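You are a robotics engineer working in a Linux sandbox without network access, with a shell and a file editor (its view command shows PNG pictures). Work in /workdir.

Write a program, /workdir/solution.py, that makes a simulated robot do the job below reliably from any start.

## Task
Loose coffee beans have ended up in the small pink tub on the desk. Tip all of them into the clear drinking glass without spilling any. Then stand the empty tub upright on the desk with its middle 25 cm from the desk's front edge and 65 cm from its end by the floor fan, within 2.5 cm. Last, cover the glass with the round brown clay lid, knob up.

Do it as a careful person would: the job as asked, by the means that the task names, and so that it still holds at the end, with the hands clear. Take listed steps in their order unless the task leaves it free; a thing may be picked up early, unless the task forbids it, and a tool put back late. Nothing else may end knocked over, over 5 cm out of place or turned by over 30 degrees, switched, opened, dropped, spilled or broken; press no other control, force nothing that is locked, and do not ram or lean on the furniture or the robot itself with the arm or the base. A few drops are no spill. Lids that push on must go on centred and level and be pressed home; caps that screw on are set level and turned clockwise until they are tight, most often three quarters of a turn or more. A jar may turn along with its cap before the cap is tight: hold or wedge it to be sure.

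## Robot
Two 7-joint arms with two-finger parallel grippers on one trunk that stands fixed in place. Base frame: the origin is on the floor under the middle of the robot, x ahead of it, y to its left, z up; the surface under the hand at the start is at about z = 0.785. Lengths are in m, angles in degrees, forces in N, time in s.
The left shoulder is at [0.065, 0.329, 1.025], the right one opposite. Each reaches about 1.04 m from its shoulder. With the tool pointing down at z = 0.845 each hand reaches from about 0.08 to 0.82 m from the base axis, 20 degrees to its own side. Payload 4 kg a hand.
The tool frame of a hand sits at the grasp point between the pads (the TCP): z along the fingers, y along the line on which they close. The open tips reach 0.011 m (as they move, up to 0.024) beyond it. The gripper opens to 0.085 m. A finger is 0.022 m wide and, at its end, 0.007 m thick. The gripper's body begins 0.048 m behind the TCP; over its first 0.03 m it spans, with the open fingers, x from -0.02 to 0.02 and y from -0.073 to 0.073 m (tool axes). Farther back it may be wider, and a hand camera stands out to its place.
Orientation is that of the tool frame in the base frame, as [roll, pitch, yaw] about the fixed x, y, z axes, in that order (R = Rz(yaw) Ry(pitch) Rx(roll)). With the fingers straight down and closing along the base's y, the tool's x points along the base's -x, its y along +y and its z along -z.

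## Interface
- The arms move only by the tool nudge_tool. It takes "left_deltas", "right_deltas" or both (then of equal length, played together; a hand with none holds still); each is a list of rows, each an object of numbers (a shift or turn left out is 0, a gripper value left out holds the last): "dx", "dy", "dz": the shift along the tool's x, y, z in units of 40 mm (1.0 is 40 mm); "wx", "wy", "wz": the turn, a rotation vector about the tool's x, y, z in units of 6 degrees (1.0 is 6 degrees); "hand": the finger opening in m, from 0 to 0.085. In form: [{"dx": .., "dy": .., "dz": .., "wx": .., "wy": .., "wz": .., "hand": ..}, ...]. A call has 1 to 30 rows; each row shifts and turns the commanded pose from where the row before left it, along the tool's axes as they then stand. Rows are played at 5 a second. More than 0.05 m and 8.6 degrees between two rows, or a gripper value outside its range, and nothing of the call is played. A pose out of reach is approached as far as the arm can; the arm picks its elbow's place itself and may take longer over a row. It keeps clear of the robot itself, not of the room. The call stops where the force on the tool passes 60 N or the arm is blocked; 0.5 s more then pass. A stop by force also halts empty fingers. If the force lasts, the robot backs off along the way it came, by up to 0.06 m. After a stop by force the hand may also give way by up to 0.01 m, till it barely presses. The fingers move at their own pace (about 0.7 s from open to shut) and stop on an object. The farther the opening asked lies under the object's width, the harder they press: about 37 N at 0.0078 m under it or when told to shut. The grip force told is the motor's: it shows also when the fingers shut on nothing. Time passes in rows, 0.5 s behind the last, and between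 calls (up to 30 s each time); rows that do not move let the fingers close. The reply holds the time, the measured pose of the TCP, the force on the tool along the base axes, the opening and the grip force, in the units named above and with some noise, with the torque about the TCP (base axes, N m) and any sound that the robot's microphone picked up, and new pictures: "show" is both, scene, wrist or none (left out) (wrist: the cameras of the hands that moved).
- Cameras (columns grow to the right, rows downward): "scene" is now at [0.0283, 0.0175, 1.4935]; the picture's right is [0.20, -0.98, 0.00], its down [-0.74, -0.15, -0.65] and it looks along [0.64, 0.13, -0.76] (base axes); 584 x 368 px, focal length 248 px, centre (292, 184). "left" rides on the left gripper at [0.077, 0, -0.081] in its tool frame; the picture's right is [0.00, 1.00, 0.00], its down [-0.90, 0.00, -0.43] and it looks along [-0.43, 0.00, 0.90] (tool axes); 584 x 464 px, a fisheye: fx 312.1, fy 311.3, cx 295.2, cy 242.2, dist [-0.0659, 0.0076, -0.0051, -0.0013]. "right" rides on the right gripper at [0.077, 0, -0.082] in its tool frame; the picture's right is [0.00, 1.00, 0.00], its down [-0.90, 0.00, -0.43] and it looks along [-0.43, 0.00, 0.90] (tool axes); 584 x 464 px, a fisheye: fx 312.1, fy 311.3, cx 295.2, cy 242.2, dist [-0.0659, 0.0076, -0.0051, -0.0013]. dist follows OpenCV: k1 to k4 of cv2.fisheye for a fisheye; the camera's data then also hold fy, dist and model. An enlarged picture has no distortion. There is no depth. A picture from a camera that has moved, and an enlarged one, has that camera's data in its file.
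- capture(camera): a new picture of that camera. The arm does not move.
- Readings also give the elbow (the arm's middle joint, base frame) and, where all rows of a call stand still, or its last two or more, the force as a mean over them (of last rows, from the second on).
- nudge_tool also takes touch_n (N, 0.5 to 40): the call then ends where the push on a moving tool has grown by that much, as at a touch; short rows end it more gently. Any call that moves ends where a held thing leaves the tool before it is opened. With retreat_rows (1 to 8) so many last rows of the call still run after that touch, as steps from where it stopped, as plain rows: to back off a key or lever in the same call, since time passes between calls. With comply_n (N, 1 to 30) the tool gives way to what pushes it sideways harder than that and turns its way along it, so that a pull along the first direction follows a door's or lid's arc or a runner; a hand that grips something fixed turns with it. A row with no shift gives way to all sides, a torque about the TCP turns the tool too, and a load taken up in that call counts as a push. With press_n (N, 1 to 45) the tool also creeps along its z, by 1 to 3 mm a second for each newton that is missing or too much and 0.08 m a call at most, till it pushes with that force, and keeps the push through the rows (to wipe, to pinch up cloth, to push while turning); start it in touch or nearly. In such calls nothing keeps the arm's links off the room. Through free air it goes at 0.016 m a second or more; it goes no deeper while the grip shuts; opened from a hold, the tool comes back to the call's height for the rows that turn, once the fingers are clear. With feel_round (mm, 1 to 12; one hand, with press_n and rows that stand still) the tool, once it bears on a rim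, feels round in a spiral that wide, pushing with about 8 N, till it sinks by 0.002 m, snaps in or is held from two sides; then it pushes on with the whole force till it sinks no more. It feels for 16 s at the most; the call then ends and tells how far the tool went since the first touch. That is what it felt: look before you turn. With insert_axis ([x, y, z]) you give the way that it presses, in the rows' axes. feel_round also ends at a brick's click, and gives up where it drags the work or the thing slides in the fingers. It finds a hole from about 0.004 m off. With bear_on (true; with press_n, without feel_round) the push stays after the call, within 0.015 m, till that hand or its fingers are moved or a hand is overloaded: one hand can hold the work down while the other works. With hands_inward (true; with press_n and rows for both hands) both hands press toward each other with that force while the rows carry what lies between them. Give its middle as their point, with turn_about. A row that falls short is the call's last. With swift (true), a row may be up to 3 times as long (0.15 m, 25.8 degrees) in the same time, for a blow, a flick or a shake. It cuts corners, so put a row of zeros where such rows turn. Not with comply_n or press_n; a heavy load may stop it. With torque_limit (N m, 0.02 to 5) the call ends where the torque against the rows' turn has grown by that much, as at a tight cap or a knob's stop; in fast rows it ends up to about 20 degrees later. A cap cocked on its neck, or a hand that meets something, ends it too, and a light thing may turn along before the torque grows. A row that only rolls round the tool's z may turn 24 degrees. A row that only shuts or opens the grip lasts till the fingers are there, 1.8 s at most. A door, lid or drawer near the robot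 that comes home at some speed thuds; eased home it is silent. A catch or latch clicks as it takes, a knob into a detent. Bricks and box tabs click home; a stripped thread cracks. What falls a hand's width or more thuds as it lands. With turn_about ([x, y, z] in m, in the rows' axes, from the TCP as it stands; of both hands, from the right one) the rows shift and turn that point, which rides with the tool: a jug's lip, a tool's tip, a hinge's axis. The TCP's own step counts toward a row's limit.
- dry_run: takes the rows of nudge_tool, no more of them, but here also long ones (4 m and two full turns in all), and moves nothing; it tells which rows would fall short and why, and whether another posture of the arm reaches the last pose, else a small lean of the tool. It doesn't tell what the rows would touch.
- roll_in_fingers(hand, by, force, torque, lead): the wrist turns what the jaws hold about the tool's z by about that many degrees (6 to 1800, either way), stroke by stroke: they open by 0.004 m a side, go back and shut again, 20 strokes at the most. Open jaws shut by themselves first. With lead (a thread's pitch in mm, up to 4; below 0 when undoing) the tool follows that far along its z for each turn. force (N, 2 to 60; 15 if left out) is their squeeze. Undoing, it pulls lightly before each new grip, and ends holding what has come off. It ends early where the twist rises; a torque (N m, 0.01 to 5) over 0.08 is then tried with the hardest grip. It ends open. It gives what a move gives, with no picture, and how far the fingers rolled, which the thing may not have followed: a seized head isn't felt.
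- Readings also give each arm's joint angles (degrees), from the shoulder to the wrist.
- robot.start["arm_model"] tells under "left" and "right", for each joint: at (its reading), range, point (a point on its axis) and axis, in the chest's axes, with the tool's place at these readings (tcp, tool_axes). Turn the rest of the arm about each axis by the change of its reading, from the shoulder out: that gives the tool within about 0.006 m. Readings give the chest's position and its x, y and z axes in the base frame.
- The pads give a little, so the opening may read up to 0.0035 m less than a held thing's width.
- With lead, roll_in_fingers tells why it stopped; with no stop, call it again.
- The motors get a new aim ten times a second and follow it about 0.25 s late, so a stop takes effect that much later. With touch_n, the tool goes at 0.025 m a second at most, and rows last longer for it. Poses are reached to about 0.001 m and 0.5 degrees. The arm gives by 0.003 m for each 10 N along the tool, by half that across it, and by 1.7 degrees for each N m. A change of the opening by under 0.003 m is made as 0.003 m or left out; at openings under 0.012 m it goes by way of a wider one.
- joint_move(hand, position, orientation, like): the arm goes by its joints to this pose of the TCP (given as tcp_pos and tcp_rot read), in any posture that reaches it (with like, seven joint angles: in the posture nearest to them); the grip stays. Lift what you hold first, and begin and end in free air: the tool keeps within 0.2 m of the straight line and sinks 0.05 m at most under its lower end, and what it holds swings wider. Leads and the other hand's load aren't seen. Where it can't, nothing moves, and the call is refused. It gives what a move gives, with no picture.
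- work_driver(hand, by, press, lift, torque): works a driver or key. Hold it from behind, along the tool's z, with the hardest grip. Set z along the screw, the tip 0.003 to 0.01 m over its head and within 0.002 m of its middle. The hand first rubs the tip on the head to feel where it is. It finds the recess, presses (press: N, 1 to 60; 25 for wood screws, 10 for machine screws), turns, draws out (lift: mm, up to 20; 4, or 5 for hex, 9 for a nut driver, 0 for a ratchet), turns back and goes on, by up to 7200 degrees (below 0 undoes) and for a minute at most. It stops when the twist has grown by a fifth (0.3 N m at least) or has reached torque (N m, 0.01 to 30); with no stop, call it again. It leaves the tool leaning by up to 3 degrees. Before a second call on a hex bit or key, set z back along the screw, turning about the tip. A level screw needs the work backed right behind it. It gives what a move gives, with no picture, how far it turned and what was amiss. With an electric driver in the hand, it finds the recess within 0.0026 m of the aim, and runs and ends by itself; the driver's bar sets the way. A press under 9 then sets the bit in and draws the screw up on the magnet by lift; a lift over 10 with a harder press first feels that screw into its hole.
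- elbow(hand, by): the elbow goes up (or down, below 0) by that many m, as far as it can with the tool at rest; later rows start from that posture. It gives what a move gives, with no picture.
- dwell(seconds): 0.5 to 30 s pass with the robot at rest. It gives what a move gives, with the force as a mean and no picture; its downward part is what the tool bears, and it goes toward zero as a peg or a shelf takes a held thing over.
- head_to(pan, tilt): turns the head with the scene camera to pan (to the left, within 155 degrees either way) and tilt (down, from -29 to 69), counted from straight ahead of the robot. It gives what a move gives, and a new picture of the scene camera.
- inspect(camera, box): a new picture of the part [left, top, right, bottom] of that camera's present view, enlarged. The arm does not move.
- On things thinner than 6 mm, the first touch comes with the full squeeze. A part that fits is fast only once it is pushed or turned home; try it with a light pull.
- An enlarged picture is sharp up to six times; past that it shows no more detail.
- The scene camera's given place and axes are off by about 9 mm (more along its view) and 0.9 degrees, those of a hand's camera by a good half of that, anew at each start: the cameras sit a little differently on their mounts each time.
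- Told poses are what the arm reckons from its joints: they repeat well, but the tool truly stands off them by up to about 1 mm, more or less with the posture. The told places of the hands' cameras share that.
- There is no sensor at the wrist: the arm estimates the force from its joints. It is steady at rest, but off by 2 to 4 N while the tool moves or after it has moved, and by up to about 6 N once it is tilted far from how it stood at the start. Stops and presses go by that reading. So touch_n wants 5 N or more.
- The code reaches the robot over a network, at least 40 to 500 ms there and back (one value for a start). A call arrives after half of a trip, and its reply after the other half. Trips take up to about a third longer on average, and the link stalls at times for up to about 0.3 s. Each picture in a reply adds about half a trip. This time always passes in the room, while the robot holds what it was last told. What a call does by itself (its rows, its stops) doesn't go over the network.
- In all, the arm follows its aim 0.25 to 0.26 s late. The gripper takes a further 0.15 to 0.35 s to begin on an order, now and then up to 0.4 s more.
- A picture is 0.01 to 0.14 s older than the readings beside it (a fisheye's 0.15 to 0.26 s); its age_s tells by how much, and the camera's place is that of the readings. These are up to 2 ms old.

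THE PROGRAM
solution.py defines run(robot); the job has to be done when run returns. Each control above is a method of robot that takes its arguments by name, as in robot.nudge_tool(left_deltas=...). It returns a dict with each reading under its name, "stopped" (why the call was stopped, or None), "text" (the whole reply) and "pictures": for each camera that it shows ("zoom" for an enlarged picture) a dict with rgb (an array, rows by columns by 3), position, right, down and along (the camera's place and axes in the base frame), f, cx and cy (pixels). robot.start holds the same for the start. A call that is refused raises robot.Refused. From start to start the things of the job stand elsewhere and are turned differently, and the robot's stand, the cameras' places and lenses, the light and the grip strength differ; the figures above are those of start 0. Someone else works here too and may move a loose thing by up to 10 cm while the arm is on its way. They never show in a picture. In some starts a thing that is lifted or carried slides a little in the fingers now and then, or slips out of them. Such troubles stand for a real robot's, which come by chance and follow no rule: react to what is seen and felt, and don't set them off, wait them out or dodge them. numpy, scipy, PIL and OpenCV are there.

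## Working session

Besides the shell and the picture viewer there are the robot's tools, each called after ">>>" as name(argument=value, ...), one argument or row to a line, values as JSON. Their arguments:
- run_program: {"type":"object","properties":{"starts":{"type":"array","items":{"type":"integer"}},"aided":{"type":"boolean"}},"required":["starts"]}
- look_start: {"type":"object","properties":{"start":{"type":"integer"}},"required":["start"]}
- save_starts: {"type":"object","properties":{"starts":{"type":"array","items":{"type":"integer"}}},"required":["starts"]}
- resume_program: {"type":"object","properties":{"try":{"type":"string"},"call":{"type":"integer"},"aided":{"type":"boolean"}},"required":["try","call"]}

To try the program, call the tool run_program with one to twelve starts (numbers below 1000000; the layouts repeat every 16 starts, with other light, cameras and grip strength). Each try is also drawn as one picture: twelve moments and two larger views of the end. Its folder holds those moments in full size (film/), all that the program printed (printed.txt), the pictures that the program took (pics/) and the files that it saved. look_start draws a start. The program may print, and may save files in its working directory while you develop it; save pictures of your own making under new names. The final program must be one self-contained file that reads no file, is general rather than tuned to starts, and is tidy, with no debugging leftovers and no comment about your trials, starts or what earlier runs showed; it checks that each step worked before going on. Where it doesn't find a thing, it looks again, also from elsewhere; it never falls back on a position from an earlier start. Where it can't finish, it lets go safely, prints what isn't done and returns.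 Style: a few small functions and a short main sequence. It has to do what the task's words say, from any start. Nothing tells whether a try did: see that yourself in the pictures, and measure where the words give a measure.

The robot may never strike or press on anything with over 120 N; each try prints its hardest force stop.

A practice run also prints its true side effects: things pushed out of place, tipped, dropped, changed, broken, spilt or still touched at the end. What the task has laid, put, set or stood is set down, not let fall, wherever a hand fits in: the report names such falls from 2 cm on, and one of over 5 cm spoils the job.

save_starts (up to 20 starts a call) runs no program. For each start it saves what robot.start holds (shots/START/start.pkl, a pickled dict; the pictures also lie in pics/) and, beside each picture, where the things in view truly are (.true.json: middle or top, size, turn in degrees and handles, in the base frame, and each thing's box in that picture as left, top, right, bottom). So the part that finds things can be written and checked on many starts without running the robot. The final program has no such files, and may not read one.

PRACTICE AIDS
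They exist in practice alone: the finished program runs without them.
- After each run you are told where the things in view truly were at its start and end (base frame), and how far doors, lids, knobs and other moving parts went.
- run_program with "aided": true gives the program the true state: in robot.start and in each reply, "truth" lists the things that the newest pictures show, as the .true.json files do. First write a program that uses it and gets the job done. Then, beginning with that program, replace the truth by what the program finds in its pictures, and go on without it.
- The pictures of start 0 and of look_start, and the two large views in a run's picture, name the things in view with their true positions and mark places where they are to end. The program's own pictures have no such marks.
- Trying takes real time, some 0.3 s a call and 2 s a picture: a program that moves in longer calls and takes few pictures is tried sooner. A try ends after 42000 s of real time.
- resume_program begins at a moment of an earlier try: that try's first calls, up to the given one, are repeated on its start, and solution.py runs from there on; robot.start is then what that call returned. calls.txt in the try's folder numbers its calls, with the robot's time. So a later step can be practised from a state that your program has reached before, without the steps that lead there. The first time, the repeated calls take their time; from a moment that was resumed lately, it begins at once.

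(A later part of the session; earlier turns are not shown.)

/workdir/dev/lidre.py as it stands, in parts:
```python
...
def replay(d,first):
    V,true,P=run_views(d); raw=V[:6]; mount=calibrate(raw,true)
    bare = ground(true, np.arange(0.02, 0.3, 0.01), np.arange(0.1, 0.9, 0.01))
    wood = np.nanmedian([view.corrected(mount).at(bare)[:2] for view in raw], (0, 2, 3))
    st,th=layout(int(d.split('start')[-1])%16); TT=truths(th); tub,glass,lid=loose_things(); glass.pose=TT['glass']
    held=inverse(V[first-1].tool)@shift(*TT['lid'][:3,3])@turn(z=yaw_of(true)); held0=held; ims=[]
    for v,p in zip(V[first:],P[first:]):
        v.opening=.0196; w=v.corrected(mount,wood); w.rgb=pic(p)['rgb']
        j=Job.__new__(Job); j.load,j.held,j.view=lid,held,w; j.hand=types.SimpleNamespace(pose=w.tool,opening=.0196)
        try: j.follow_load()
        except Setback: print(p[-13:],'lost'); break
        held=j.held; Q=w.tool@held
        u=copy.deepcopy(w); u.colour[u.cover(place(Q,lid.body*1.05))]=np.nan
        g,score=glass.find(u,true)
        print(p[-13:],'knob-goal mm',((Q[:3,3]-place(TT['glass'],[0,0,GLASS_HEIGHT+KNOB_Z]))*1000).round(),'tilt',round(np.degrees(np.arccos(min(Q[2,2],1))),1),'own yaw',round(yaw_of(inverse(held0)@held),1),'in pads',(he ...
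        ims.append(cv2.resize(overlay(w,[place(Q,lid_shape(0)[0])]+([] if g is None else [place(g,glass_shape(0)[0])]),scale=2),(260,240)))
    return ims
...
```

View /workdir/pics/m030b.png

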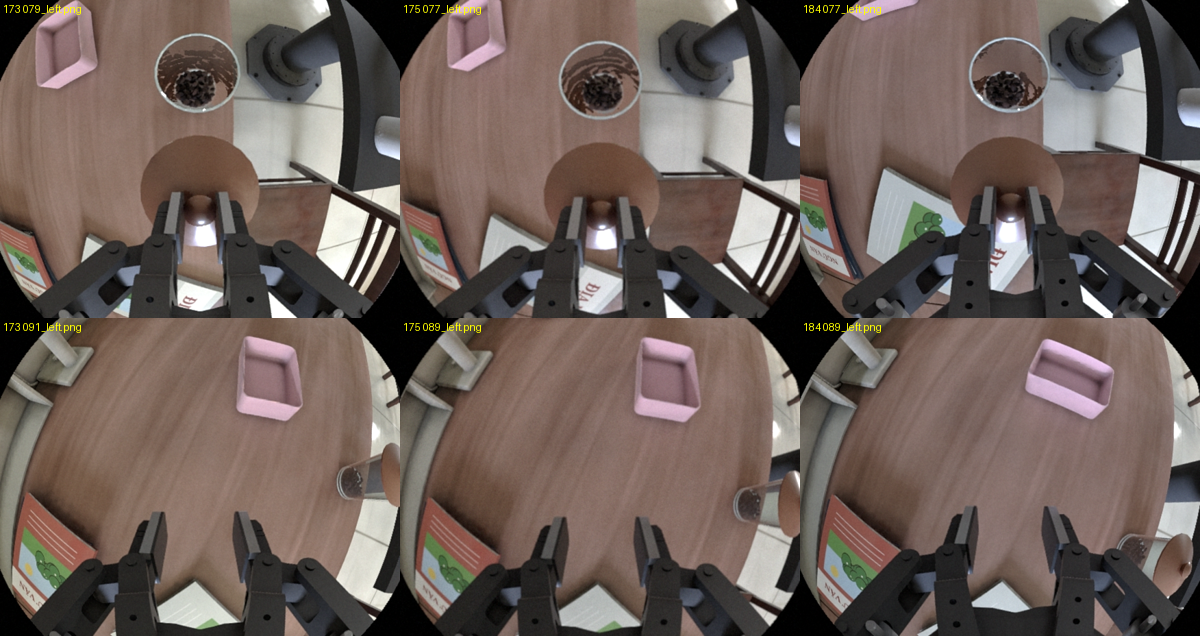

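```bash
cd /workdir/runs && for d in $(ls -d *_start1[0-9][0-9] | sort); do s=$(grep -h -E "Setback|Not done" $d/printed.txt 2>/dev/null | sed -e 's/Setback: //' -e 's/(stopped in row.*hand): /(/' -e 's/; the commanded.*//' | cut -c1-70 | sort | uniq -c | tr -s ' ' | tr '\n' ';'); [ -n "$s" ] && echo "$d $s"; done | cut -c1-260; ls -d *_start1[0-9][0-9] | cut -c1-3 | uniq -c
```

```text
021_start103  1 the lid is not where it was expected.;
021_start104  1 the lid is not where it was expected.;
021_start105  1 the lid is not where it was expected.;
022_start116  1 the lid is not where it was expected.;
022_start117  1 Not done: stand the tub on its spot; cover the glass; see that the tub; 7 the hand did not arrive (it fell short).; 3 the tub did not come down on its place.;
022_start119  1 the lid is not where it was expected.;
022_start122  1 the lid is not where it was expected.;
027_start135  1 the tub is not in the fingers as it should be.;
028_start145  2 the lid did not come down on its place.;
028_start146  1 the desk's edges are not where they seemed to be.;
028_start147  3 the lid did not come down on its place.;
028_start148  1 the lid is not where it was expected.;
029_start162  1 the glass is not where it was expected.; 1 the hand did not arrive (the held thing left the tool; 1 the lid did not come down on its place.;
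029_start163  1 the hand did not arrive (the held thing left the tool; 1 the lid is not where it was expected.;
029_start167  1 the glass is not where it was expected.;
029_start172  1 the lid is not where it was expected.;
030_start174  1 the lid is not where it was expected.;
030_start181  1 the lid is not where it was expected.;
030_start183  1 the lid is not where it was expected.;
     12 021
     12 022
      1 023
      1 024
      1 025
      1 026
     12 027
     12 028
     12 029
     12 030
```

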